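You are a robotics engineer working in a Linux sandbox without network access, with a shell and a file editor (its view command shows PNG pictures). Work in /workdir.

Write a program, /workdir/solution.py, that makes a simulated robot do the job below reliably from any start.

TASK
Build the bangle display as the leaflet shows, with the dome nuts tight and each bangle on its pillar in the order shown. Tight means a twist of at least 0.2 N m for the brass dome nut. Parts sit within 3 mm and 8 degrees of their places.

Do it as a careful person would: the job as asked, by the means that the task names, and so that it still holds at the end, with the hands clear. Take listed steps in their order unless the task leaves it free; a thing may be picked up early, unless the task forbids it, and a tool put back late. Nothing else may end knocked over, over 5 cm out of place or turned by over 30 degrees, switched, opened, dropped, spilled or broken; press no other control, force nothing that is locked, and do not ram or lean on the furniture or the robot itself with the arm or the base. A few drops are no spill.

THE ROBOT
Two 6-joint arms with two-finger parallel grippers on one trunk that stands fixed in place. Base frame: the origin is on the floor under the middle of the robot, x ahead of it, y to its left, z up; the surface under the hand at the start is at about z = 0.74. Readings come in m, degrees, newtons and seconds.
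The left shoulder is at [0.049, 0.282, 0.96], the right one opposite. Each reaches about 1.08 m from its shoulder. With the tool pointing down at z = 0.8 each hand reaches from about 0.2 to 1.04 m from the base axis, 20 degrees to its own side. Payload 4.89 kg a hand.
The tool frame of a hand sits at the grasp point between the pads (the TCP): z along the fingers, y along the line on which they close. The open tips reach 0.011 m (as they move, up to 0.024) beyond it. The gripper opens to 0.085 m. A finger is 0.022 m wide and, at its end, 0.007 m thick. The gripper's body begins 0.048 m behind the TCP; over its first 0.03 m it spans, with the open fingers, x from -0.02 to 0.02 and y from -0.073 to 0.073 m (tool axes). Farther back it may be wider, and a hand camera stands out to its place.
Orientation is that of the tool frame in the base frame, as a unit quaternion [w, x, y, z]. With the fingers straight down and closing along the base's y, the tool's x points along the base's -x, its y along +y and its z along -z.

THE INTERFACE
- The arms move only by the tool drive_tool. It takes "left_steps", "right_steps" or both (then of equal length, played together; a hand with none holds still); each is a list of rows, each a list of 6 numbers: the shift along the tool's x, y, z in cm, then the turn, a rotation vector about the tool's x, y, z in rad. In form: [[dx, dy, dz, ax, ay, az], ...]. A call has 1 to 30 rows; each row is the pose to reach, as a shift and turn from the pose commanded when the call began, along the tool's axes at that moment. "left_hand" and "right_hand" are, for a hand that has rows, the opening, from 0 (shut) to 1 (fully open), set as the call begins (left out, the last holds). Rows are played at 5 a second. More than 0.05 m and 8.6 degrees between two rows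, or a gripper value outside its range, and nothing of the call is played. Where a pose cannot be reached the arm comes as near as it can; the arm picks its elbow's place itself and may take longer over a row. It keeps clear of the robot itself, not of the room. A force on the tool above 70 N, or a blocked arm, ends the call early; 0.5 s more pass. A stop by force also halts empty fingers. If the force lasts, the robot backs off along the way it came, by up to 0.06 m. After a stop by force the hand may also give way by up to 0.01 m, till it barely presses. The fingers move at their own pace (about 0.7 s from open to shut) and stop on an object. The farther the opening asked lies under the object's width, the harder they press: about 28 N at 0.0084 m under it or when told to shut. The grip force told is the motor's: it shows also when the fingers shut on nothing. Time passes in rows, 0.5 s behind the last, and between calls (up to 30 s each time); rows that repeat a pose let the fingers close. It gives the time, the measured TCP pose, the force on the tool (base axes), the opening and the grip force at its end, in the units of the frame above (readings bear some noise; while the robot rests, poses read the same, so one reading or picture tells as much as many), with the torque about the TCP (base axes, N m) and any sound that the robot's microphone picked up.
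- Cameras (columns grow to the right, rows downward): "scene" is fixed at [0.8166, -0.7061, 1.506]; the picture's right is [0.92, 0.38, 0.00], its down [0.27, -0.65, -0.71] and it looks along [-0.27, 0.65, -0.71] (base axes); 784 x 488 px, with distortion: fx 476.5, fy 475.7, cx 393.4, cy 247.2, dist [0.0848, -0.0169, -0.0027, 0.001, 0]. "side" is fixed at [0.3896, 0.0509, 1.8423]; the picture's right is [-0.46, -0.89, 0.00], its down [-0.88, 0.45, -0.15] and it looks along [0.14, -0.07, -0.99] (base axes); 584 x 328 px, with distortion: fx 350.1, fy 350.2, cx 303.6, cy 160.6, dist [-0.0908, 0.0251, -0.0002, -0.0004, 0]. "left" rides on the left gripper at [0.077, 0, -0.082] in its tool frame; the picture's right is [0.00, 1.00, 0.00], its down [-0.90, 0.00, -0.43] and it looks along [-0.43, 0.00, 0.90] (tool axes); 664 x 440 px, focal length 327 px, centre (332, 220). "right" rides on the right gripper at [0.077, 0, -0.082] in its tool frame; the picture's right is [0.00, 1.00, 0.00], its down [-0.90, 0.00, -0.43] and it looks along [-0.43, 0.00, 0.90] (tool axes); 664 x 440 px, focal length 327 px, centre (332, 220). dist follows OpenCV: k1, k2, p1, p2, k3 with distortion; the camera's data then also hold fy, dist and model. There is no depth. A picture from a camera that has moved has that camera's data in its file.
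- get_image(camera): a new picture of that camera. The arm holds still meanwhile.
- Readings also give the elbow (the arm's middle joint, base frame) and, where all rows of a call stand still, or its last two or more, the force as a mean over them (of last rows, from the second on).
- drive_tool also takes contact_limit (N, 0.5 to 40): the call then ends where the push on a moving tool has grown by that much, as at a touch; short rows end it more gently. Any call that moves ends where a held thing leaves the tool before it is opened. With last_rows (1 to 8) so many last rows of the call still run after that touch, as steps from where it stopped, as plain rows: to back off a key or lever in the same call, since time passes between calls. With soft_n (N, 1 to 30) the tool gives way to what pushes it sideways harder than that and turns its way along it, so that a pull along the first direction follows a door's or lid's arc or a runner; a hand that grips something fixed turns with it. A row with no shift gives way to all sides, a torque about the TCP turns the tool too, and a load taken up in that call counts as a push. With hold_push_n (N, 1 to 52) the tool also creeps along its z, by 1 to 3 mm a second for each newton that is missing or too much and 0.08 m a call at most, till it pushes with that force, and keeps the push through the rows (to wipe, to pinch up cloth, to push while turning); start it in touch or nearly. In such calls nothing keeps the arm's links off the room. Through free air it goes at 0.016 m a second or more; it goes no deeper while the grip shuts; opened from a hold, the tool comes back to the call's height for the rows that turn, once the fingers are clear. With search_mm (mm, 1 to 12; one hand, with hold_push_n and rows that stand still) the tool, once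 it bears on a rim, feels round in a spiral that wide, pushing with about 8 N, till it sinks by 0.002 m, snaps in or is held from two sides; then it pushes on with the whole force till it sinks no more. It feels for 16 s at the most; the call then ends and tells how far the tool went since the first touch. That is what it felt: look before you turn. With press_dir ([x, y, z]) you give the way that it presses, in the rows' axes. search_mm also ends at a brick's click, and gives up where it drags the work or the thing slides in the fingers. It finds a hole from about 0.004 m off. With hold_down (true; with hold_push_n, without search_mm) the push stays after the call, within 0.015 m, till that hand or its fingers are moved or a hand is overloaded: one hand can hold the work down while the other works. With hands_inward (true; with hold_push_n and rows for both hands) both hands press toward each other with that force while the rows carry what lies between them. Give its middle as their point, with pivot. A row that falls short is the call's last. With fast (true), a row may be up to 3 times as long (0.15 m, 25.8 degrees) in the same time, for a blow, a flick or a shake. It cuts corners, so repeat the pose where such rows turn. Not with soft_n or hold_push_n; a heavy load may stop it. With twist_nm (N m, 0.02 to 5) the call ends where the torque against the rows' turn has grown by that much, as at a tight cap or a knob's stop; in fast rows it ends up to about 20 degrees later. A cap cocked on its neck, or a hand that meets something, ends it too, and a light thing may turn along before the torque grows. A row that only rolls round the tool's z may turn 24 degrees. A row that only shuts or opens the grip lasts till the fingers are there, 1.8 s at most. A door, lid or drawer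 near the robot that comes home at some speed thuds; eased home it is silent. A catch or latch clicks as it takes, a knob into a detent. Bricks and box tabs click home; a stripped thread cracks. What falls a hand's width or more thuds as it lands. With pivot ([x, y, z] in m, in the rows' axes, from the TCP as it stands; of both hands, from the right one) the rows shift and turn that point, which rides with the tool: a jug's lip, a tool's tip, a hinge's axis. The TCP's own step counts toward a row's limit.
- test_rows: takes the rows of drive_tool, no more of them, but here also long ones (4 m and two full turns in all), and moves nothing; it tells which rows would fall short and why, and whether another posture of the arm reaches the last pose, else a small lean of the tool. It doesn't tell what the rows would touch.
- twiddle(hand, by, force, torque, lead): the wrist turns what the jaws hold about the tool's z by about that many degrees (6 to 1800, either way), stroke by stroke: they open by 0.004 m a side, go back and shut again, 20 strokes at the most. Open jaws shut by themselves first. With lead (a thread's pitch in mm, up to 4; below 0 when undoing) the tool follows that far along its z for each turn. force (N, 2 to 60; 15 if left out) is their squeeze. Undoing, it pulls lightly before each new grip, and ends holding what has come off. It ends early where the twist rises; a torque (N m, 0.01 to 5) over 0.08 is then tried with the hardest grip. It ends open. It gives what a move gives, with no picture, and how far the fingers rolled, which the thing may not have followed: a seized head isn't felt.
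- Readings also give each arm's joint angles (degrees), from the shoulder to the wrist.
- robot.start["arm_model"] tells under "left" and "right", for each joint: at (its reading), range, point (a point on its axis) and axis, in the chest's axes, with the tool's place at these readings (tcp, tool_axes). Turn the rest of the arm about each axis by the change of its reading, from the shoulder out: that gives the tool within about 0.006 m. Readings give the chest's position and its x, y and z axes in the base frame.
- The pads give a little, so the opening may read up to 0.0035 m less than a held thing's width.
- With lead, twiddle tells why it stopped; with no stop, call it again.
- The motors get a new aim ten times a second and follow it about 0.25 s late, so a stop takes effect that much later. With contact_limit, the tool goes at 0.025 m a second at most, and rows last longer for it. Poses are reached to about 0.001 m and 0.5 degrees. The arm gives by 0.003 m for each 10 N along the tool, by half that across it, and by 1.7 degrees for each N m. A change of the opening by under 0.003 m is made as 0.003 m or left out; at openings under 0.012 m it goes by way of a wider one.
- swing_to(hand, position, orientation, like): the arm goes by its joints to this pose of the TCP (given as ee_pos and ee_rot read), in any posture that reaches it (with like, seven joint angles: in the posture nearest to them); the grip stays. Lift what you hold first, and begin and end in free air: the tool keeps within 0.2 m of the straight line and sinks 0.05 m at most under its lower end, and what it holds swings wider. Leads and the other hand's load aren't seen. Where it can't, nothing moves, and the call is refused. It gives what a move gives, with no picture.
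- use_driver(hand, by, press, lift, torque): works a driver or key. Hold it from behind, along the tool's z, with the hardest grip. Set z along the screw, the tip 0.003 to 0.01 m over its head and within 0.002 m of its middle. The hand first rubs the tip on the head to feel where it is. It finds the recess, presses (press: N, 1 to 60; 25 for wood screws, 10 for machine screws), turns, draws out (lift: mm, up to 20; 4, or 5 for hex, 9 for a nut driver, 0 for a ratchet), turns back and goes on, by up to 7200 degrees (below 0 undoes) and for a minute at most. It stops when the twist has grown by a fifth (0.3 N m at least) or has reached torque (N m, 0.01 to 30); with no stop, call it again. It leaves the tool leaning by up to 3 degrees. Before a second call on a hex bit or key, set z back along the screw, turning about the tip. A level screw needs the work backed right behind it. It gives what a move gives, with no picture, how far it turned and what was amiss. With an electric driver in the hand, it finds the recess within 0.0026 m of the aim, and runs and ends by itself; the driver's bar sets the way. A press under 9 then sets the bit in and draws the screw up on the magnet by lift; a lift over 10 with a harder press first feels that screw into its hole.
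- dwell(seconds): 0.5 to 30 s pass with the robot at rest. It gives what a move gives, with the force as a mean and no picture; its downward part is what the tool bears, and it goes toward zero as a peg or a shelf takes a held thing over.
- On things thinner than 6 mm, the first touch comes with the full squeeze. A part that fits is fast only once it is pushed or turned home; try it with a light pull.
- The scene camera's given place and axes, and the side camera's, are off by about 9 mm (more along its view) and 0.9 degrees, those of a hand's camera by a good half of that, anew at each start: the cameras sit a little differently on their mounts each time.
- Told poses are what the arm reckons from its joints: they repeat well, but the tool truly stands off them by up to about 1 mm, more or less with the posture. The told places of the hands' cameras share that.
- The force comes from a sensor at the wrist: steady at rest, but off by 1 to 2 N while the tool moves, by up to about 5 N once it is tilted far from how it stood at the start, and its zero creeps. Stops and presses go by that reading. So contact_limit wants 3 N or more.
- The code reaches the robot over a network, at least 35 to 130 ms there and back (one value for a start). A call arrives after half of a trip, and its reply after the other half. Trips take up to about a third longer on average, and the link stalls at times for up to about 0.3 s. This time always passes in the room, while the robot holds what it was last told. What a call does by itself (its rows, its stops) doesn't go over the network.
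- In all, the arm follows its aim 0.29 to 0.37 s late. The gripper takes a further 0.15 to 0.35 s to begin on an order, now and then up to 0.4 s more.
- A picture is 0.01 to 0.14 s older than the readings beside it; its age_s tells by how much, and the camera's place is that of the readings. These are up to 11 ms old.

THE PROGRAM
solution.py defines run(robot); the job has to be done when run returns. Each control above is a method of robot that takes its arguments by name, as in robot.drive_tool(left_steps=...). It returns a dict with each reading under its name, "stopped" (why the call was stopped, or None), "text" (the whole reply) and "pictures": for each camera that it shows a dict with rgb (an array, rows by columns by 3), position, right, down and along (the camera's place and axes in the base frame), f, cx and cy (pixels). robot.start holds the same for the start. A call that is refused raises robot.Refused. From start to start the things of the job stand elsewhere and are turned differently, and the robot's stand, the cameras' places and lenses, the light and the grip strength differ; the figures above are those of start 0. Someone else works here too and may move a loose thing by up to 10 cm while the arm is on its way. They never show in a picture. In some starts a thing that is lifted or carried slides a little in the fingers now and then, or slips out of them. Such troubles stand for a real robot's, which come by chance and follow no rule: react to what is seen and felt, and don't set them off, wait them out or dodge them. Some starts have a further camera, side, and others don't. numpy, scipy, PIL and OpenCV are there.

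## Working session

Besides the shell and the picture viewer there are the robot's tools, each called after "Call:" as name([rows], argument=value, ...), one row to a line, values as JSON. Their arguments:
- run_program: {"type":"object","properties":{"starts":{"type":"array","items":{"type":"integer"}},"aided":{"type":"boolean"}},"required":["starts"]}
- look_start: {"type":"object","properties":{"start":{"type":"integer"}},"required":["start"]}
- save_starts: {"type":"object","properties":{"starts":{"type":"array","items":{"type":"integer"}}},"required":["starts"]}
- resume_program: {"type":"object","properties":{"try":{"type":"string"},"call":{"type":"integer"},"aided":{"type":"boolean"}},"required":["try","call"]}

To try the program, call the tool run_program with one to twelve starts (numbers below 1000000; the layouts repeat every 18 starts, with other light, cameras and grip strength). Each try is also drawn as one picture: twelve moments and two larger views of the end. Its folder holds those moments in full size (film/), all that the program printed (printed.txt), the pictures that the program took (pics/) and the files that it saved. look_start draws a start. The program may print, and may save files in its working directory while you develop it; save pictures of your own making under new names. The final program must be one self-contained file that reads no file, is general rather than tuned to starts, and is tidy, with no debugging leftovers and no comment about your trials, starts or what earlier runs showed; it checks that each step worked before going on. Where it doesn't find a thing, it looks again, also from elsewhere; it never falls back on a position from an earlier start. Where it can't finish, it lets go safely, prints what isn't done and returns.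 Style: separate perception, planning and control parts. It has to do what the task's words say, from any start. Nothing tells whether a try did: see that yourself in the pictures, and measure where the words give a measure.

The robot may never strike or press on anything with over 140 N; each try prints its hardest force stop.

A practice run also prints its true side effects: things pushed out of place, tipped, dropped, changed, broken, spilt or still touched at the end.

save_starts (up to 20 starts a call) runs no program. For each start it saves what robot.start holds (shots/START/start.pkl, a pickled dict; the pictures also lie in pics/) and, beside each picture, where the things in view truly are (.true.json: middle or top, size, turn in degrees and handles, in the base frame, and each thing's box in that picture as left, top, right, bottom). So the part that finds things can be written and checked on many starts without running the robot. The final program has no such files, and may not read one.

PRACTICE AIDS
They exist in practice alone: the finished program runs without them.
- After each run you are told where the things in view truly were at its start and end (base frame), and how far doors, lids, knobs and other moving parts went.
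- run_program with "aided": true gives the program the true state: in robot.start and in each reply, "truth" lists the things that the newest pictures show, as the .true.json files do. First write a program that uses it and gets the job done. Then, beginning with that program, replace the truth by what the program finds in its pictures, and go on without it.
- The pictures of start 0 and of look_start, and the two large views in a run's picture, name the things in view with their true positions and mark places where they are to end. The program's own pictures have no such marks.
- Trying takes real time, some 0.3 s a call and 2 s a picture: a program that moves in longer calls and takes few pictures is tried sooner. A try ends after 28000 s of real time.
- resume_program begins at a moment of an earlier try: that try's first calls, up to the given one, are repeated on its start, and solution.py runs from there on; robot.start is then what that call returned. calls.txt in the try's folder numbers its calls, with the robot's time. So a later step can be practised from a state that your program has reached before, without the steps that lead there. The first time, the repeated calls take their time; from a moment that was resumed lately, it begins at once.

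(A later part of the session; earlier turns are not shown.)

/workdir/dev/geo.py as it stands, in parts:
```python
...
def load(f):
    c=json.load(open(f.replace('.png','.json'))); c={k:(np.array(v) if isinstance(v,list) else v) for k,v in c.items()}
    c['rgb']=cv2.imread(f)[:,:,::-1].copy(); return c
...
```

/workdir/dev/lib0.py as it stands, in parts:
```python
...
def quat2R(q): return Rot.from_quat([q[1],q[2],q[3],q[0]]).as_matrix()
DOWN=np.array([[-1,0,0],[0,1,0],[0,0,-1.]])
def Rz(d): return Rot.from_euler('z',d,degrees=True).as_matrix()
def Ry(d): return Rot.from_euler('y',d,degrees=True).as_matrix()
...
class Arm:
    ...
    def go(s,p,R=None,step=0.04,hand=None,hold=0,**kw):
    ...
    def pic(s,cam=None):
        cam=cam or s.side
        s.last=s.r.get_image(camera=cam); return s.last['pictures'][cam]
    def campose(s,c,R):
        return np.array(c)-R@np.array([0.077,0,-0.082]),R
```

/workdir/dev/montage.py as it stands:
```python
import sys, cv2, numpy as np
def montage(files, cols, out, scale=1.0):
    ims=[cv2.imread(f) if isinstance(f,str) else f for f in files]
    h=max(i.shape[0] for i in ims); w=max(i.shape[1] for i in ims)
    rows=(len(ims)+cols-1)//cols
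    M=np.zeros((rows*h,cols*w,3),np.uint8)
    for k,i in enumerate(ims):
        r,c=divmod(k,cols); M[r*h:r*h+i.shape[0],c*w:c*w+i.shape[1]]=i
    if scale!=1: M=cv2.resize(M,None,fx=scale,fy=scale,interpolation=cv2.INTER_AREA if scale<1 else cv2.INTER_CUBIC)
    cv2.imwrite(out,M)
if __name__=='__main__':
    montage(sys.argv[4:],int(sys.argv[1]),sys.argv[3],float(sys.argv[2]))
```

```bash
cd /workdir; ls runs/003_start0/pics; python3 -c "
import cv2,glob,sys
sys.path.insert(0,'dev')
from montage import montage
fs=sorted(glob.glob('runs/003_start0/pics/0[0-9][0-9]_left.png'))[1:]
ims=[cv2.rotate(cv2.imread(f),cv2.ROTATE_180) for f in fs]
montage(ims,3,'v/l.png',0.9)
"
```

```text
000_left.json
000_left.png
000_right.json
000_right.png
000_scene.json
000_scene.png
000_side.json
000_side.png
005_left.json
005_left.png
007_left.json
007_left.png
009_left.json
009_left.png
012_left.json
012_left.png
014_left.json
014_left.png
016_left.json
016_left.png
019_left.json
019_left.png
021_left.json
021_left.png
```

View /workdir/v/l.png

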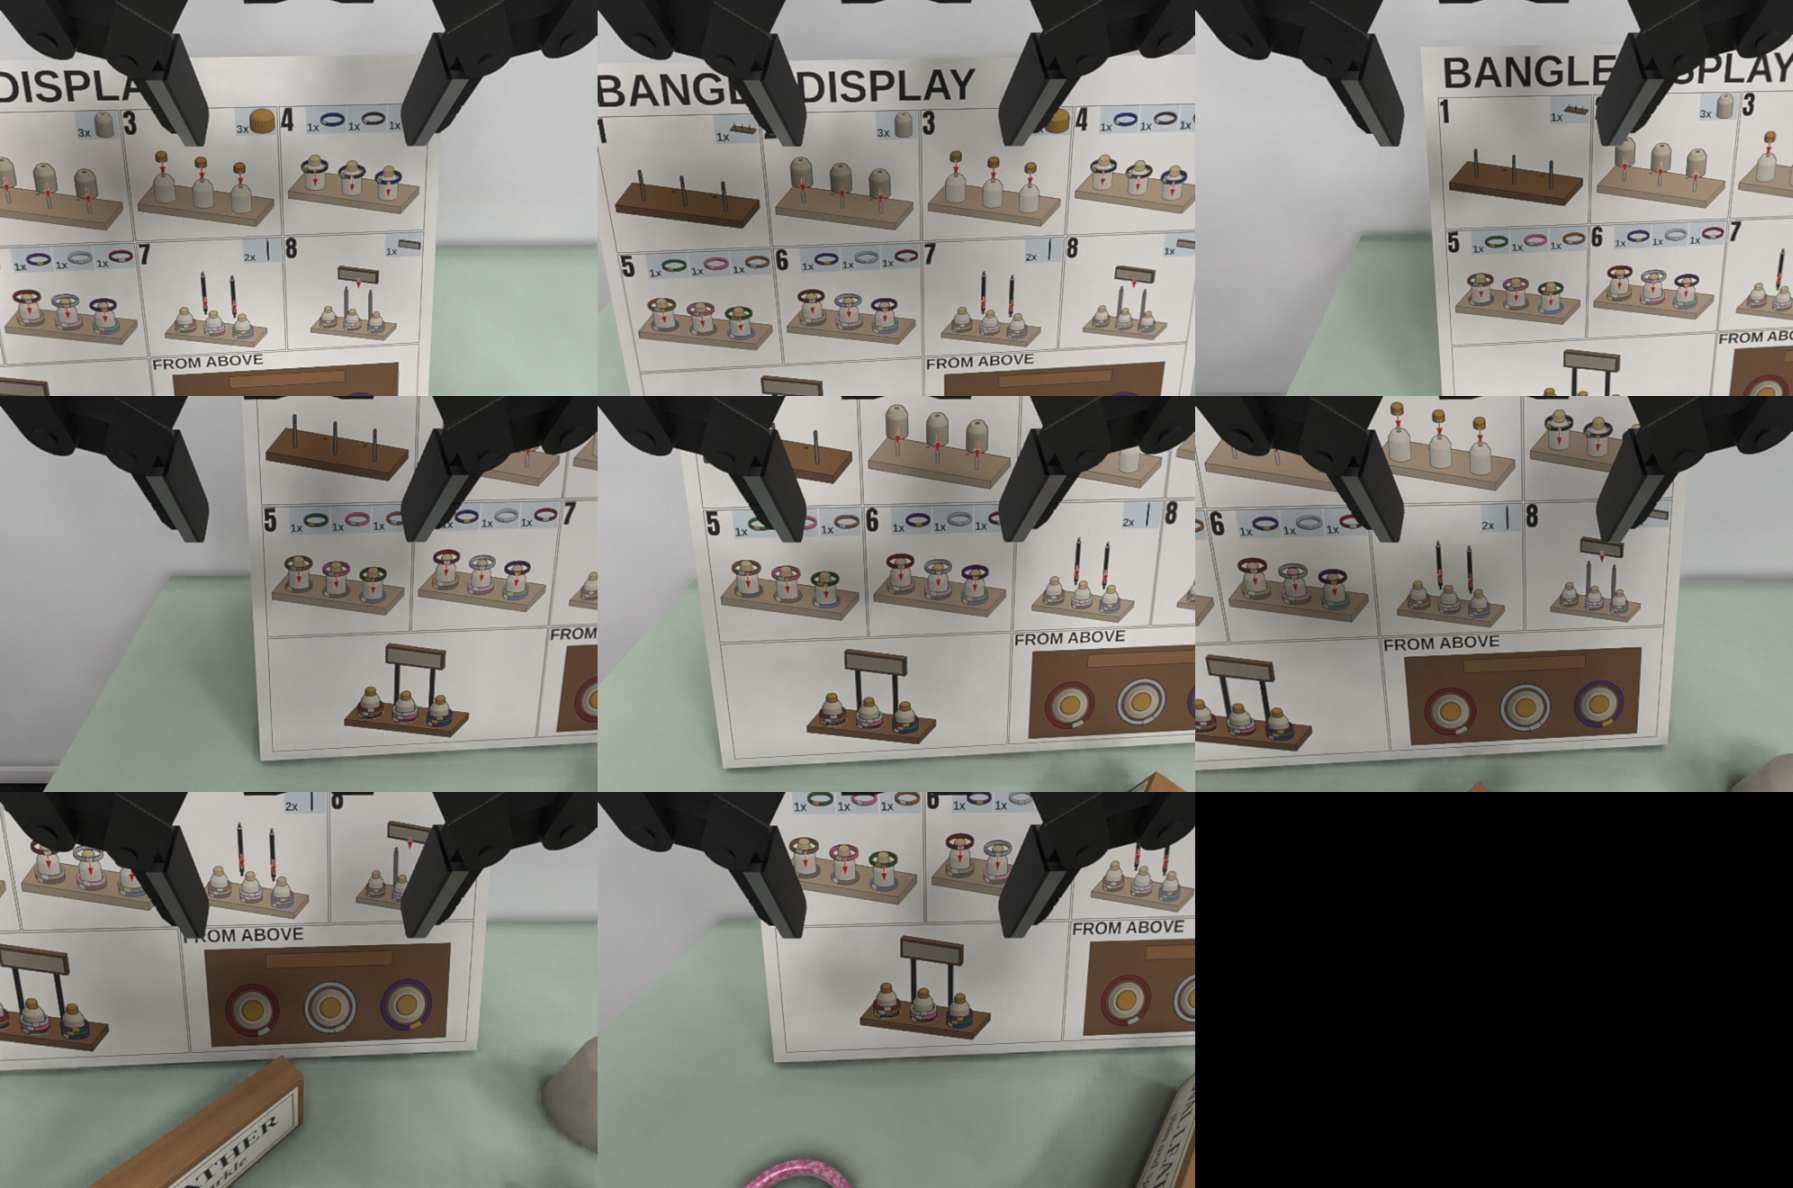

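```bash
cd /workdir; python3 -c "
import cv2,glob,sys,numpy as np
sys.path.insert(0,'dev')
from montage import montage
def g(k): return cv2.rotate(cv2.imread(f'runs/003_start0/pics/{k:03d}_left.png'),cv2.ROTATE_180)
def z(i,x,y,w=160,h=130,s=5): return cv2.convertScaleAbs(cv2.resize(i[y:y+h,x:x+w],None,fx=s,fy=s,interpolation=cv2.INTER_CUBIC),alpha=1.35)
montage([z(g(5),310,115),z(g(12),295,120),z(g(14),295,120),z(g(21),280,150)],2,'v/l.png')
"
```

```text
(no output)
```

View /workdir/v/l.png

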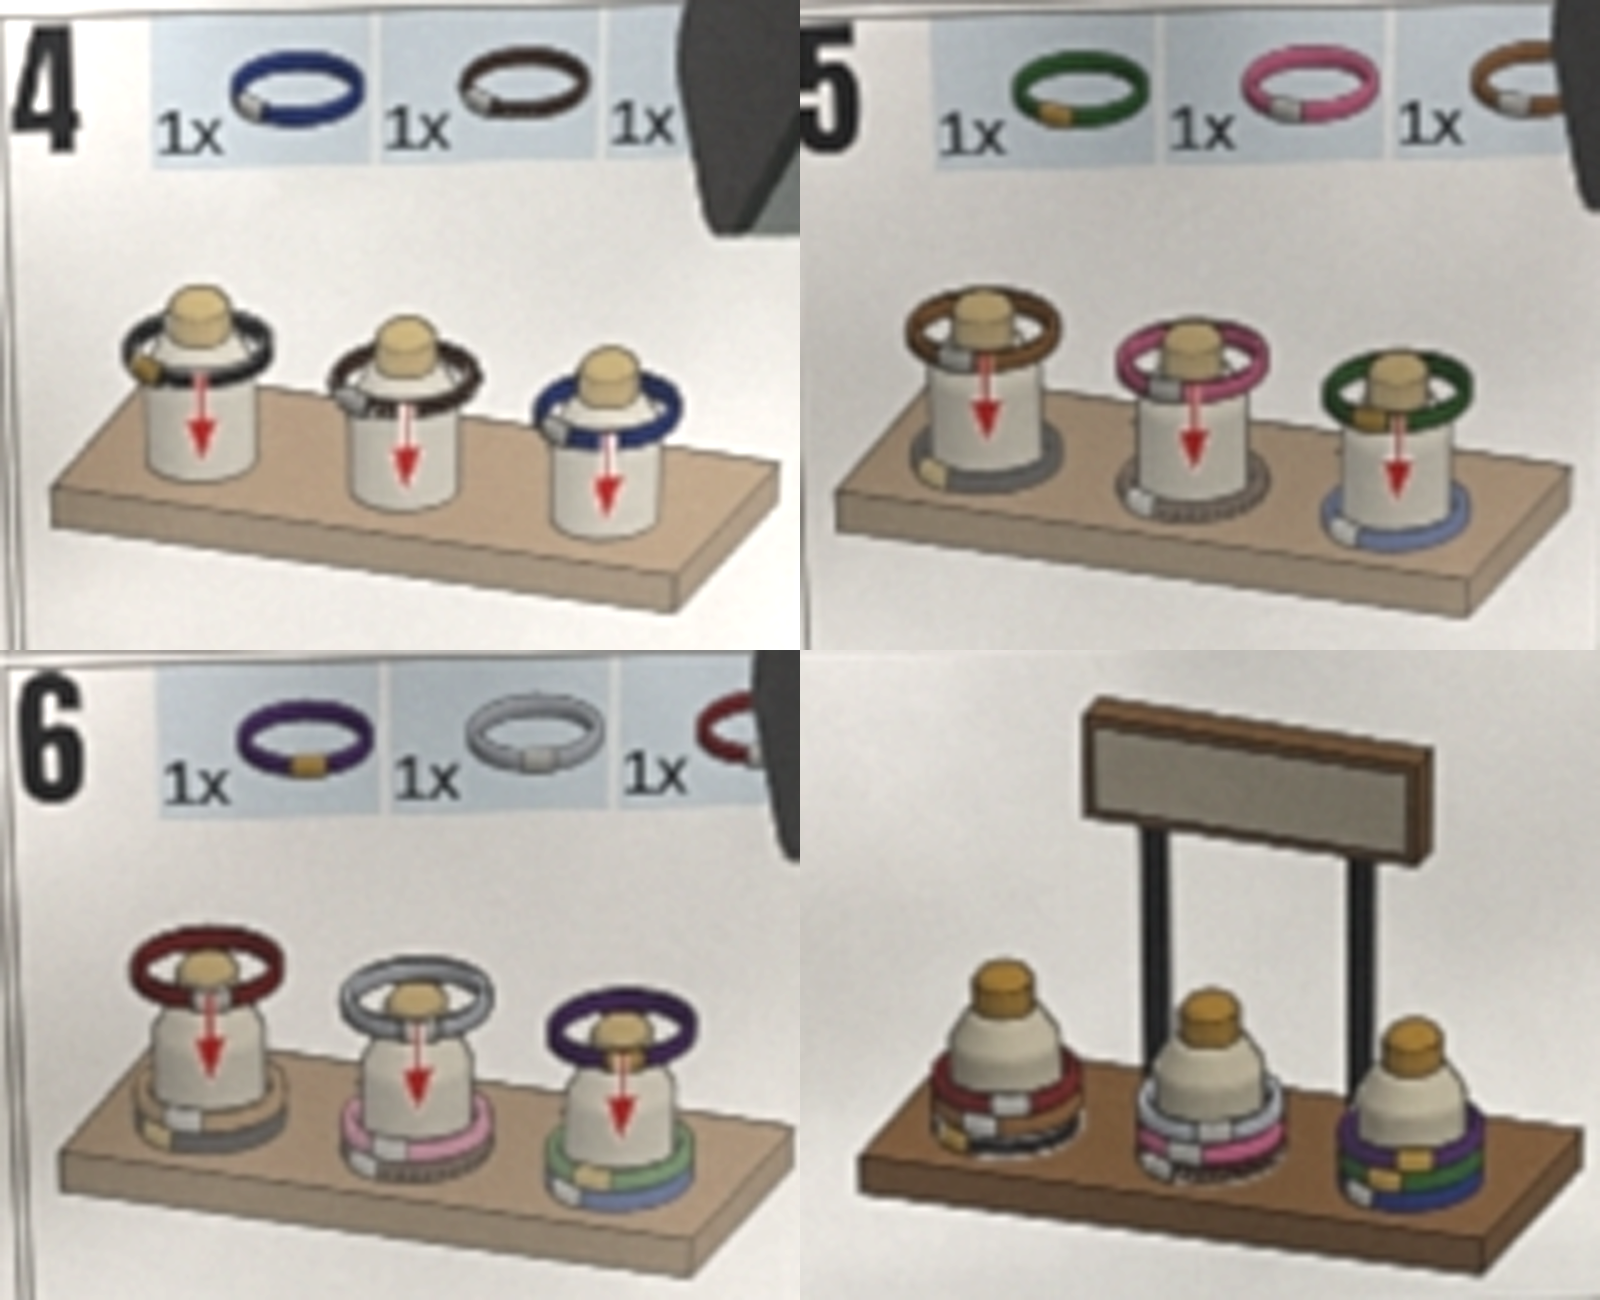

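```bash
cd /workdir; cat > solution.py <<'E'
import sys; sys.path.insert(0,'/workdir/dev')
from lib0 import *
LOOK=np.array([-0.43,0,0.9]); LOOK/=np.linalg.norm(LOOK)
log=[]
def run(robot):
    L=Arm(robot,'left'); R=Arm(robot,'right')
    def view(A,t,d,yaw,tilt=0,tag=''):
        T=Rz(yaw)@Ry(tilt)@DOWN
        c=np.array(t)-T@LOOK*d
        p,_=A.campose(c,T)
        if p[2]<0.95 or A.p[2]<0.95:
            A.go([A.p[0],A.p[1],max(A.p[2],0.96)])
            A.go([p[0],p[1],max(p[2],0.96)],T)
        r=A.go(p,T,hold=1)
        A.pic(); x=dict(A.last); x['tag']=tag; x['side']=A.side; log.append(x)
        print(tag,yaw,tilt,r['stopped'],p.round(4),x[A.side+'_ee_pos'],x[A.side+'_joint angles'])
    R.go([0.45,-0.55,1.08],DOWN)
    B=[0.62,0.02,0.76]
    for yaw,tilt in ((0,0),(45,0),(90,0),(135,0),(60,25),(0,25),(-45,0),(-90,0),(-135,0),(0,-15)):
        view(L,B,0.33,yaw,tilt,'base')
    view(L,[0.60,0.02,0.76],0.22,0,0,'baseclose')
    view(L,[0.50,0.03,0.75],0.14,0,0,'nut')
    view(L,[0.59,0.26,0.75],0.15,0,0,'blue')
    view(L,[0.59,0.38,0.75],0.15,0,0,'silver')
    L.go([0.5,0.38,1.0]);L.go([0.45,0.55,1.08],DOWN)
    for yaw,tilt in ((0,0),(45,0),(90,0),(135,0),(-60,25),(0,25),(-45,0),(-90,0),(-135,0),(0,-15)):
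        view(R,B,0.33,yaw,tilt,'base')
    view(R,[0.61,-0.23,0.78],0.17,0,0,'pillar')
    view(R,[0.545,-0.335,0.75],0.15,0,0,'brown')
    view(R,[0.745,-0.135,0.85],0.22,0,-20,'posts')
    view(R,[0.745,-0.135,0.85],0.22,60,-20,'posts')
    view(R,[0.777,0.073,0.76],0.30,-150,0,'header')
    pickle.dump(log,open('log.pkl','wb'))
E
```

```text
(no output)
```

Call:
run_program(starts=[0], aided=true)

```text
start 0: the program crashed; ended at 5 s after 3 calls; force stops 0; side effects: none; picture: runs/004_start0/film.png
truly, at the start (base frame, m): oak display base middle [0.62, 0.019, 0.789], turned -93.0 degrees; cream velvet pillar middle [0.485, -0.192, 0.771], turned -142.0 degrees; cream velvet pillar middle [0.592, -0.232, 0.771], turned -173.0 degrees; cream velvet pillar middle [0.826, -0.171, 0.771], turned -76.0 degrees; black display bangle middle [0.718, 0.373, 0.745], turned -136.0 degrees; tan display bangle middle [0.71, -0.265, 0.745], turned -170.0 degrees; red display bangle middle [0.426, 0.157, 0.745], turned -115.0 degrees; brown studded display bangle middle [0.529, -0.335, 0.745], turned -123.0 degrees; pink glitter display bangle middle [0.755, 0.26, 0.745], turned -108.0 degrees; silver glitter display bangle middle [0.578, 0.382, 0.745], turned 6.0 degrees; blue display bangle middle [0.576, 0.261, 0.745], turned -149.0 degrees; green display bangle middle [0.444, 0.397, 0.745], turned 158.0 degrees; purple display bangle middle [0.636, -0.37, 0.745], turned -75.0 degrees; black sign post middle [0.752, -0.109, 0.827], turned -108.0 degrees; black sign post middle [0.735, -0.16, 0.827], turned -108.0 degrees; header sign middle [0.777, 0.073, 0.765], turned 131.0 degrees
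truly, at the end (base frame, m): oak display base middle [0.62, 0.019, 0.789], turned -93.0 degrees; cream velvet pillar middle [0.485, -0.192, 0.771], turned -142.0 degrees; cream velvet pillar middle [0.592, -0.232, 0.771], turned -173.0 degrees; cream velvet pillar middle [0.826, -0.171, 0.771], turned -76.0 degrees; black display bangle middle [0.718, 0.373, 0.745], turned -136.0 degrees; tan display bangle middle [0.71, -0.265, 0.745], turned -170.0 degrees; red display bangle middle [0.426, 0.157, 0.745], turned -115.0 degrees; brown studded display bangle middle [0.529, -0.335, 0.745], turned -123.0 degrees; pink glitter display bangle middle [0.755, 0.26, 0.745], turned -108.0 degrees; silver glitter display bangle middle [0.578, 0.382, 0.745], turned 6.0 degrees; blue display bangle middle [0.576, 0.261, 0.745], turned -149.0 degrees; green display bangle middle [0.444, 0.397, 0.745], turned 158.0 degrees; purple display bangle middle [0.636, -0.37, 0.745], turned -75.0 degrees; black sign post middle [0.752, -0.109, 0.827], turned -108.0 degrees; black sign post middle [0.735, -0.16, 0.827], turned -108.0 degrees; header sign middle [0.777, 0.073, 0.765], turned 131.0 degrees
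Traceback (most recent call last):
  File "solution.py", line 20, in run
    view(L,B,0.33,yaw,tilt,'base')
    ~~~~^^^^^^^^^^^^^^^^^^^^^^^^^^
  File "solution.py", line 16, in view
    print(tag,yaw,tilt,r['stopped'],p.round(4),x[A.side+'_ee_pos'],x[A.side+'_joint angles'])
                                               ~^^^^^^^^^^^^^^^^^^
KeyError: 'left_ee_pos'
```

```bash
cd /workdir; python3 - <<'E'
s=open('dev/lib0.py').read()
s=s.replace("s.last=s.r.get_image(camera=cam); return s.last['pictures'][cam]","x=s.r.get_image(camera=cam); s.last={**s.last,**x}; s.keys=list(x); return x['pictures'][cam]")
open('dev/lib0.py','w').write(s)
s=open('solution.py').read()
s=s.replace("    pickle.dump","    print(R.keys)\n    pickle.dump")
open('solution.py','w').write(s)
E
```

```text
(no output)
```

Call:
run_program(starts=[0], aided=true)

```text
start 0: the program ran to its end; ended at 93 s after 77 calls; force stops 0; side effects: none; picture: runs/005_start0/film.png
truly, at the start (base frame, m): oak display base middle [0.62, 0.019, 0.789], turned -93.0 degrees; cream velvet pillar middle [0.485, -0.192, 0.771], turned -142.0 degrees; cream velvet pillar middle [0.592, -0.232, 0.771], turned -173.0 degrees; cream velvet pillar middle [0.826, -0.171, 0.771], turned -76.0 degrees; black display bangle middle [0.718, 0.373, 0.745], turned -136.0 degrees; tan display bangle middle [0.71, -0.265, 0.745], turned -170.0 degrees; red display bangle middle [0.426, 0.157, 0.745], turned -115.0 degrees; brown studded display bangle middle [0.529, -0.335, 0.745], turned -123.0 degrees; pink glitter display bangle middle [0.755, 0.26, 0.745], turned -108.0 degrees; silver glitter display bangle middle [0.578, 0.382, 0.745], turned 6.0 degrees; blue display bangle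 middle [0.576, 0.261, 0.745], turned -149.0 degrees; green display bangle middle [0.444, 0.397, 0.745], turned 158.0 degrees; purple display bangle middle [0.636, -0.37, 0.745], turned -75.0 degrees; black sign post middle [0.752, -0.109, 0.827], turned -108.0 degrees; black sign post middle [0.735, -0.16, 0.827], turned -108.0 degrees; header sign middle [0.777, 0.073, 0.765], turned 131.0 degrees
truly, at the end (base frame, m): oak display base middle [0.62, 0.019, 0.789], turned -93.0 degrees; cream velvet pillar middle [0.485, -0.192, 0.771], turned -142.0 degrees; cream velvet pillar middle [0.592, -0.232, 0.771], turned -173.0 degrees; cream velvet pillar middle [0.826, -0.171, 0.771], turned -76.0 degrees; black display bangle middle [0.718, 0.373, 0.745], turned -136.0 degrees; tan display bangle middle [0.71, -0.265, 0.745], turned -170.0 degrees; red display bangle middle [0.426, 0.157, 0.745], turned -115.0 degrees; brown studded display bangle middle [0.529, -0.335, 0.745], turned -123.0 degrees; pink glitter display bangle middle [0.755, 0.26, 0.745], turned -108.0 degrees; silver glitter display bangle middle [0.578, 0.382, 0.745], turned 6.0 degrees; blue display bangle middle [0.576, 0.261, 0.745], turned -149.0 degrees; green display bangle middle [0.444, 0.397, 0.745], turned 158.0 degrees; purple display bangle middle [0.636, -0.37, 0.745], turned -75.0 degrees; black sign post middle [0.752, -0.109, 0.827], turned -108.0 degrees; black sign post middle [0.735, -0.16, 0.827], turned -108.0 degrees; header sign middle [0.777, 0.073, 0.765], turned 131.0 degrees
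7] [22.2, 19.8, 0.0, 91.5, 111.2, 90.1, -22.7]
base -90 0 None [0.62   0.0853 0.9758] [0.6199, 0.0858, 0.9756] [19.0, 23.5, 0.0, 86.1, 109.4, 90.1, -70.8]
base -135 0 None [0.6661 0.0661 0.9758] [0.6653, 0.0665, 0.976] [19.3, 30.0, 0.0, 76.2, 106.0, 90.1, -115.6]
base 0 -15 None [0.5011 0.02   0.9515] [0.5005, 0.02, 0.9515] [32.4, 14.1, 0.0, 108.1, 135.0, 97.8, 31.6]
baseclose 0 0 None [0.5822 0.02   0.8765] [0.5819, 0.0199, 0.8771] [25.8, 30.0, 0.0, 92.3, 122.3, 90.3, 25.7]
nut 0 0 None [0.5166 0.03   0.7943] [0.516, 0.0301, 0.7941] [27.6, 31.0, 0.0, 106.2, 137.2, 89.9, 27.5]
blue 0 0 None [0.6023 0.26   0.8033] [0.6017, 0.2602, 0.8034] [2.7, 26.6, 0.0, 112.1, 138.5, 89.9, 2.6]
silver 0 0 None [0.6023 0.38   0.8033] [0.6015, 0.3801, 0.8033] [-10.1, 24.5, 0.0, 115.8, 140.1, 90.0, -10.2]
base 0 0 None [0.5547 0.02   0.9758] [0.5545, 0.0201, 0.9759] [30.1, 24.8, 0.0, 84.3, 109.0, 90.2, 30.1]
base 45 0 None [ 0.5739 -0.0261  0.9758] [0.5738, -0.026, 0.976] [25.5, 22.8, 0.0, 87.1, 109.9, 89.8, -19.5]
base 90 0 None [ 0.62   -0.0453  0.9758] [0.6197, -0.0448, 0.9759] [22.3, 26.3, 0.0, 81.9, 108.0, 89.9, -67.6]
base 135 0 None [ 0.6661 -0.0261  0.9758] [0.6659, -0.0254, 0.9759] [22.4, 32.9, 0.0, 71.7, 104.6, 89.9, -112.5]
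base -60 25 None [ 0.636  -0.0077  0.9831] [0.654, -0.0175, 0.9791] [20.1, 27.2, 0.0, 83.5, 119.5, 80.4, -175.3]
base 0 25 None [0.652  0.02   0.9831] [0.654, -0.0174, 0.9789] [20.1, 27.2, 0.0, 83.5, 119.5, 80.4, -175.3]
base -45 0 None [0.5739 0.0661 0.9758] [0.7344, -0.0342, 0.9412] [16.8, 53.1, 0.0, 39.4, 75.4, 80.4, -138.3]
base -90 0 None [0.62   0.0853 0.9758] [0.6989, -0.0672, 0.9512] [15.3, 44.2, 0.0, 53.9, 80.9, 80.9, -94.6]
base -135 0 None [0.6661 0.0661 0.9758] [0.6516, -0.0645, 0.9676] [16.4, 37.3, 0.0, 63.4, 83.6, 80.5, -48.3]
base 0 -15 None [0.5011 0.02   0.9515] [0.7324, -0.0011, 0.928] [17.8, 72.1, 0.0, 4.3, 49.5, 76.0, -136.2]
pillar 0 0 None [ 0.6137 -0.23    0.8514] [0.6788, 0.0181, 0.8355] [20.3, 58.6, 0.0, 44.9, 77.8, 75.2, -133.5]
brown 0 0 None [ 0.5573 -0.335   0.8033] [0.6573, 0.0233, 0.7923] [21.2, 57.9, 0.0, 53.0, 85.7, 74.8, -132.7]
posts 0 -20 None [ 0.6884 -0.135   0.9534] [0.5396, -0.1046, 1.0144] [10.3, 32.6, 0.0, 68.2, 56.4, 68.0, -147.2]
posts 60 -20 None [ 0.7167 -0.184   0.9534] [0.5397, -0.0723, 1.0173] [16.4, 39.3, 0.0, 56.3, 48.9, 74.6, -175.1]
header -150 0 None [0.8223 0.0992 0.9487] [0.5334, -0.0716, 1.0163] [16.6, 38.5, 0.0, 57.9, 49.7, 74.4, -174.9]
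['stopped', 'text', 'taken', 'truth', 'pictures']
```

```bash
cd /workdir; ls runs/005_start0; head -20 runs/005_start0/printed.txt; python3 -c "
import pickle,sys,cv2,numpy as np
sys.path.insert(0,'dev')
from montage import montage
log=pickle.load(open('runs/005_start0/log.pkl','rb'))
print(log[18].keys()); print(log[18]['text']); 
montage([x['pictures'][x['side']]['rgb'][:,:,::-1] for x in log[:9]],3,'v/a.png',0.9)
montage([x['pictures'][x['side']]['rgb'][:,:,::-1] for x in log[10:14]],2,'v/b.png',1.4)
"; cut -c1-300 runs/005_start0/calls.txt | sed -n 50,60p
```

```text
calls.txt
film
film.png
log.pkl
pics
printed.txt
solution.py
base 0 0 None [0.5547 0.02   0.9758] [0.555, 0.0197, 0.9753] [26.8, 21.4, 0.0, 89.2, 110.7, 90.0, 26.9]
base 45 0 None [ 0.5739 -0.0261  0.9758] [0.5738, -0.0265, 0.9758] [29.7, 27.3, 0.0, 80.4, 107.6, 90.2, 75.0]
base 90 0 None [ 0.62   -0.0453  0.9758] [0.6201, -0.045, 0.9754] [29.0, 33.8, 0.0, 70.3, 103.8, 89.9, 118.9]
base 135 0 None [ 0.6661 -0.0261  0.9758] [0.6662, -0.0254, 0.976] [26.0, 37.3, 0.0, 64.5, 101.6, 89.9, 161.1]
base 60 25 None [0.636  0.0477 0.9831] [0.6359, 0.0486, 0.9834] [13.0, 28.3, 0.0, 79.2, 99.8, 66.0, 71.5]
base 0 25 None [0.652  0.02   0.9831] [0.6518, 0.0198, 0.9833] [20.4, 46.1, 0.0, 45.6, 68.2, 81.6, 18.7]
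base -45 0 None [0.5739 0.0661 0.9758] [0.5736, 0.0665, 0.9757] [22.2, 19.8, 0.0, 91.5, 111.2, 90.1, -22.7]
base -90 0 None [0.62   0.0853 0.9758] [0.6199, 0.0858, 0.9756] [19.0, 23.5, 0.0, 86.1, 109.4, 90.1, -70.8]
base -135 0 None [0.6661 0.0661 0.9758] [0.6653, 0.0665, 0.976] [19.3, 30.0, 0.0, 76.2, 106.0, 90.1, -115.6]
base 0 -15 None [0.5011 0.02   0.9515] [0.5005, 0.02, 0.9515] [32.4, 14.1, 0.0, 108.1, 135.0, 97.8, 31.6]
baseclose 0 0 None [0.5822 0.02   0.8765] [0.5819, 0.0199, 0.8771] [25.8, 30.0, 0.0, 92.3, 122.3, 90.3, 25.7]
nut 0 0 None [0.5166 0.03   0.7943] [0.516, 0.0301, 0.7941] [27.6, 31.0, 0.0, 106.2, 137.2, 89.9, 27.5]
blue 0 0 None [0.6023 0.26   0.8033] [0.6017, 0.2602, 0.8034] [2.7, 26.6, 0.0, 112.1, 138.5, 89.9, 2.6]
silver 0 0 None [0.6023 0.38   0.8033] [0.6015, 0.3801, 0.8033] [-10.1, 24.5, 0.0, 115.8, 140.1, 90.0, -10.2]
base 0 0 None [0.5547 0.02   0.9758] [0.5545, 0.0201, 0.9759] [30.1, 24.8, 0.0, 84.3, 109.0, 90.2, 30.1]
base 45 0 None [ 0.5739 -0.0261  0.9758] [0.5738, -0.026, 0.976] [25.5, 22.8, 0.0, 87.1, 109.9, 89.8, -19.5]
base 90 0 None [ 0.62   -0.0453  0.9758] [0.6197, -0.0448, 0.9759] [22.3, 26.3, 0.0, 81.9, 108.0, 89.9, -67.6]
base 135 0 None [ 0.6661 -0.0261  0.9758] [0.6659, -0.0254, 0.9759] [22.4, 32.9, 0.0, 71.7, 104.6, 89.9, -112.5]
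base -60 25 None [ 0.636  -0.0077  0.9831] [0.654, -0.0175, 0.9791] [20.1, 27.2, 0.0, 83.5, 119.5, 80.4, -175.3]
base 0 25 None [0.652  0.02   0.9831] [0.654, -0.0174, 0.9789] [20.1, 27.2, 0.0, 83.5, 119.5, 80.4, -175.3]
dict_keys(['stopped', 'text', 'time', 'left_ee_pos', 'left_ee_rot', 'left_ft_force', 'left_ft_torque', 'left_opening', 'left_grip_force', 'left_joint angles', 'left_elbow', 'right_ee_pos', 'right_ee_rot', 'right_ft_force', 'right_ft_torque', 'right_opening', 'right_grip_force', 'right_joint angles', 'right_elbow', 'right hand out of reach, approached as far as the arm can', "right joints allow a turn about the tool's z of", 'chest position', 'chest axes', 'truth', 'pictures', 'taken', 'tag', 'side'])
taken
50 65.3 s drive_tool
51 65.4 s get_image
52 67.7 s drive_tool
53 67.8 s get_image
54 70.0 s drive_tool
55 70.1 s get_image
56 72.2 s drive_tool
57 72.3 s get_image
58 75.4 s drive_tool
59 75.5 s get_image
60 76.4 s drive_tool
```

View /workdir/v/a.png

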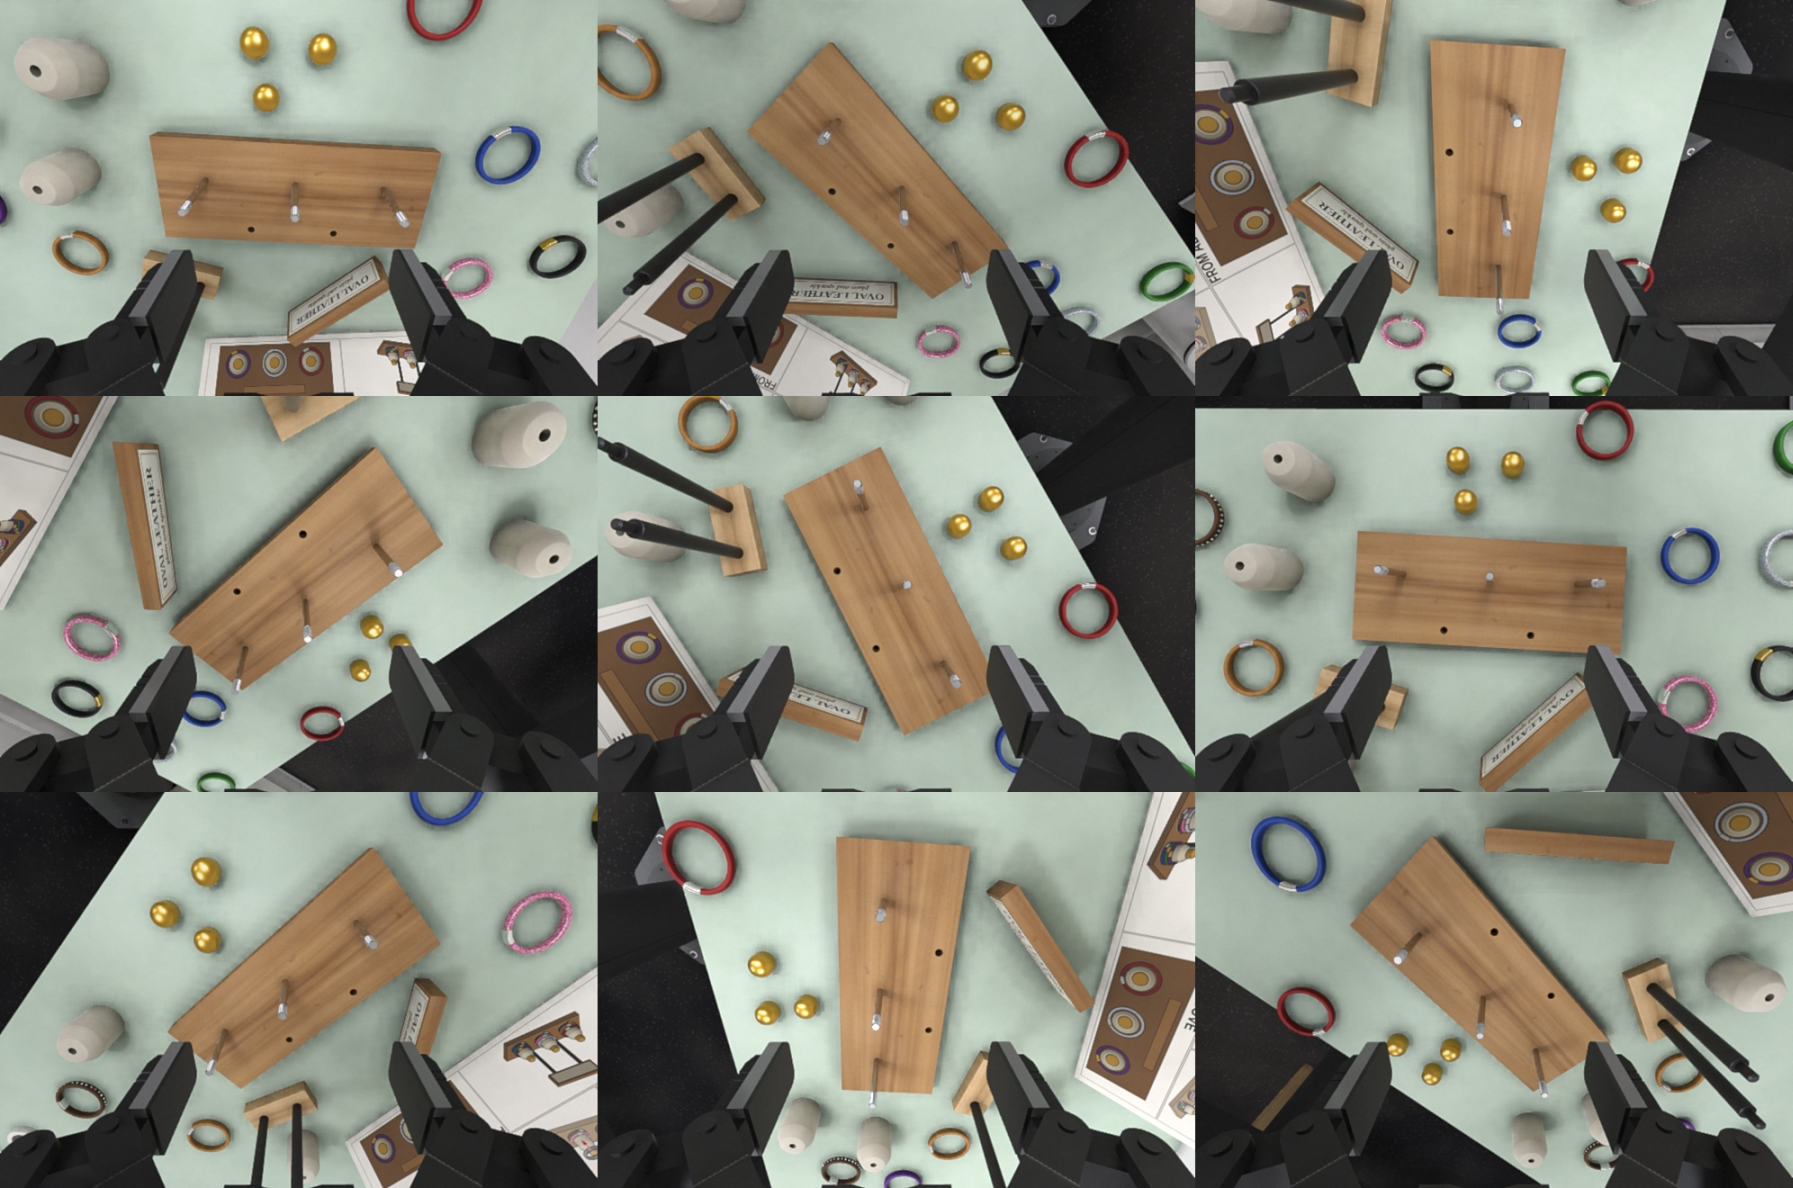

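View /workdir/v/b.png

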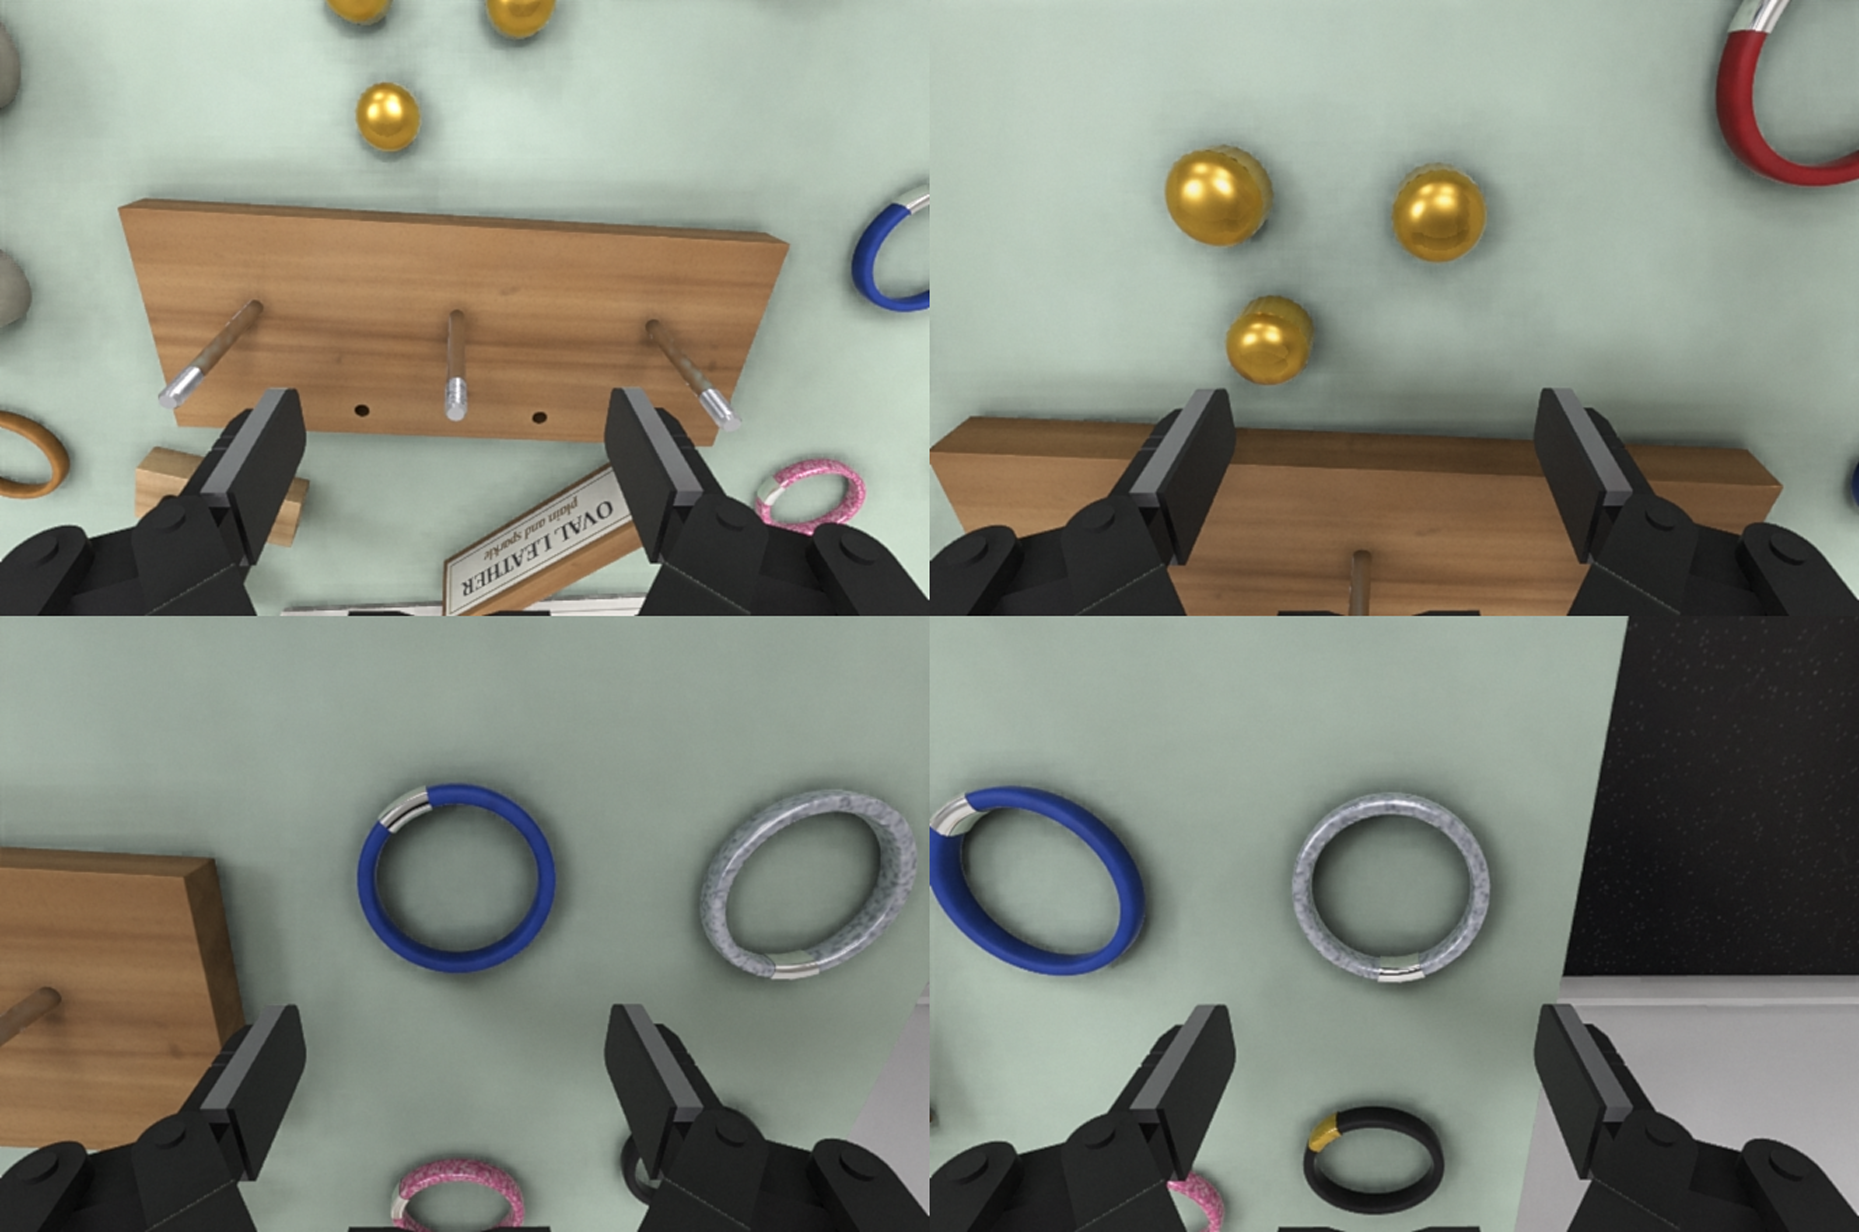

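```bash
cd /workdir; cat > dev/cal0.py <<'E'
import pickle,sys,cv2,numpy as np,time
sys.path.insert(0,'dev')
from lib0 import *
from scipy.optimize import least_squares
log=pickle.load(open('runs/005_start0/log.pkl','rb'))
np.set_printoptions(precision=4,suppress=True,linewidth=150)
for x in log[:6]+log[14:17]:
    s=x['side']; c=x['pictures'][s]; R=quat2R(x[s+'_ee_rot']); p=np.array(x[s+'_ee_pos'])
    print(R.T@(c['position']-p), R.T@c['right'], R.T@c['along'], c['f'],c['age_s'])
print(log[18]['right hand out of reach, approached as far as the arm can'])
def run(views):
    sift=cv2.SIFT_create(contrastThreshold=0.02)
    F=[]
    m=np.full((440,664),255,np.uint8); 
    cv2.fillPoly(m,[np.array([[180,268],[225,268],[225,350],[190,440],[0,440],[0,365],[100,365]]),np.array([[484,268],[425,268],[425,350],[450,440],[664,440],[664,365],[564,365]])],0); m[430:]=0
    cams=[]
    for c in views:
        g=cv2.cvtColor(c['rgb'],cv2.COLOR_RGB2GRAY)
        k,d=sift.detectAndCompute(g,m); F.append((np.array([q.pt for q in k])-0.25+0.5,d))
        cams.append((c['position'],np.stack([c['right'],c['down'],c['along']],1),c['f']))
    print([len(f[0]) for f in F])
    M=[]
    bf=cv2.BFMatcher()
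    for i in range(len(F)):
        for j in range(i):
            for a,b in bf.knnMatch(F[i][1],F[j][1],k=2):
                if a.distance<0.75*b.distance: M.append((i,j,*F[i][0][a.queryIdx],*F[j][0][a.trainIdx]))
    M=np.array(M); I=M[:,0].astype(int); J=M[:,1].astype(int)
    P=np.array([c[0] for c in cams]); Rr=np.array([c[1] for c in cams]); f=cams[0][2]
    def res(x,pts=False):
        dR=Rot.from_rotvec(x[3:6]).as_matrix(); Q=P+Rr@x[:3]; S=Rr@dR
        ff=f*(1+(x[6] if len(x)>6 else 0))
        a=np.c_[(M[:,2]-332)/ff,(M[:,3]-220)/ff,np.ones(len(M))]; b=np.c_[(M[:,4]-332)/ff,(M[:,5]-220)/ff,np.ones(len(M))]
        a=np.einsum('nij,nj->ni',S[I],a); b=np.einsum('nij,nj->ni',S[J],b)
        n=np.cross(a,b); nn=np.linalg.norm(n,axis=1); w=Q[J]-Q[I]
        ta=np.einsum('ni,ni->n',np.cross(w,b),n)/nn**2; tb=np.einsum('ni,ni->n',np.cross(w,a),n)/nn**2
        e=np.einsum('ni,ni->n',w,n)/nn/np.hypot(ta,tb)*f
        if pts: return e,Q[I]+a*ta[:,None],ta,tb
        return e
    e,X,ta,tb=res(np.zeros(6),True); ok=(abs(e)<12)&(X[:,2]>0.7)&(X[:,2]<1.0)&(ta>.1)&(tb>.1)
    print(len(M),ok.sum())
    for n in (6,7):
      x=np.zeros(n)
      for fs in (3,1,0.4):
        r=least_squares(lambda x:res(x)[ok],x,loss='cauchy',f_scale=fs); x=r.x
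      C=np.linalg.inv(r.jac.T@r.jac)*0.4**2
      print(x[:3]*1000,np.degrees(x[3:6]),x[6:],np.median(abs(res(x)[ok])), 'sd',np.sqrt(np.diag(C))*1000)
    e,X,ta,tb=res(x,True); z=X[ok&(abs(e)<.6),2]; print(np.histogram(z,np.arange(0.735,0.775,0.002))[0])
    return x
L=[x['pictures']['left'] for x in log[:14]]
run(L); run(L[:5]); run(L[5:10])
run([x['pictures']['right'] for x in log[14:]])
E
python3 dev/cal0.py
```

```text
[ 0.0765  0.0006 -0.082 ] [-0.0003  1.      0.0009] [-0.4299 -0.0009  0.9029] 326.6 0.048
[ 0.076   0.0001 -0.0821] [-0.0018  1.      0.0003] [-0.4308 -0.0011  0.9025] 326.6 0.038
[ 0.0762 -0.0002 -0.0821] [-0.0007  1.      0.0005] [-0.4302 -0.0007  0.9027] 326.6 0.028
[ 0.077  -0.0007 -0.0819] [-0.0008  1.      0.    ] [-0.4311 -0.0003  0.9023] 326.6 0.051
[ 0.0767 -0.0002 -0.0823] [-0.0004  1.      0.0001] [-0.4293 -0.0003  0.9032] 326.6 0.052
[ 0.0772  0.0007 -0.0821] [-0.0023  1.      0.0009] [-0.4306 -0.0018  0.9026] 326.6 0.043
[ 0.0777 -0.0004 -0.0816] [-0.0012  1.      0.0004] [-0.4315 -0.0008  0.9022] 326.6 0.046
[ 0.0775  0.0008 -0.0813] [-0.0028  1.      0.0021] [-0.4309 -0.003   0.9025] 326.6 0.046
[ 0.0776  0.0008 -0.0814] [-0.0004  1.     -0.0006] [-0.4303  0.0004  0.9027] 326.6 0.036
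row 9 (row 9: joint 6 at its end (1 is at the shoulder); short by 0.001 m and 8.0 degrees)
[510, 593, 770, 591, 574, 488, 629, 720, 578, 680, 450, 178, 358, 361]
3243 1413
[  2.4835  -0.5023 -11.118 ] [-0.3743  0.2163  0.229 ] [] 0.37719107914593564 sd [0.1619 0.1521 0.4997 0.3769 0.4319 0.8623]
[  2.4746  -0.7632 -12.1381] [-0.4142  0.2164  0.2332] [0.0036] 0.3864705458459018 sd [0.1646 0.1948 0.6715 0.4937 0.438  0.8694 1.5881]
[  0   7  10  12  13  14  15  30  55  47  19  31  42  84 167  54  32  52  35  31]
[510, 593, 770, 591, 574]
681 328
[   5.023    -1.6324 -270.905 ] [-0.3865  0.1297  0.6064] [] 0.29145983276299925 sd [  1.6492   0.8892 129.6359   1.0157   1.3936   2.6477]
[   4.7817   -2.7283 -266.8252] [-0.4857  0.1387  0.6292] [0.0081] 0.29723198052654526 sd [  1.6129   1.2085 127.7866   1.4109   1.3949   2.6259   4.7484]
[ 1  2  4 10  3  9 10  3  1  3  4  9  7 12 24 17 10  5  3 12]
[488, 629, 720, 578, 680]
499 197
[   3.8055   -0.8545 -132.9665] [-0.398   0.1452  0.4912] [] 0.3692402897712581 sd [ 1.2618  0.7015 83.6784  1.4563  2.1148  4.2319]
[   3.8112   -0.7963 -131.7528] [-0.3913  0.1425  0.5154] [-0.0011] 0.3633843767034464 sd [ 1.2537  0.7731 83.6668  1.5967  2.1031  4.5784  5.7255]
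[ 2  5  1  0  0  6  4  2  4  4  2  1  1 11 17 18  6  4  4  5]
[341, 466, 499, 402, 389, 419, 386, 337, 412, 360, 350, 168, 304, 387, 347]
3358 1289
[ 1.3772 -1.3779 -4.8723] [ 0.4578  0.2172 -0.3772] [] 0.38468610639615347 sd [0.2123 0.27   0.2176 0.7301 0.6167 0.5915]
[ 1.3839 -1.3692 -5.5919] [ 0.4606  0.2154 -0.3713] [0.0024] 0.3822409526538358 sd [0.21   0.2696 0.4865 0.7287 0.6071 0.5909 1.4523]
[  3   5  10  16  15  14  12  28  37  35  22   5  75 212  52  19  19  17   2   6]
```

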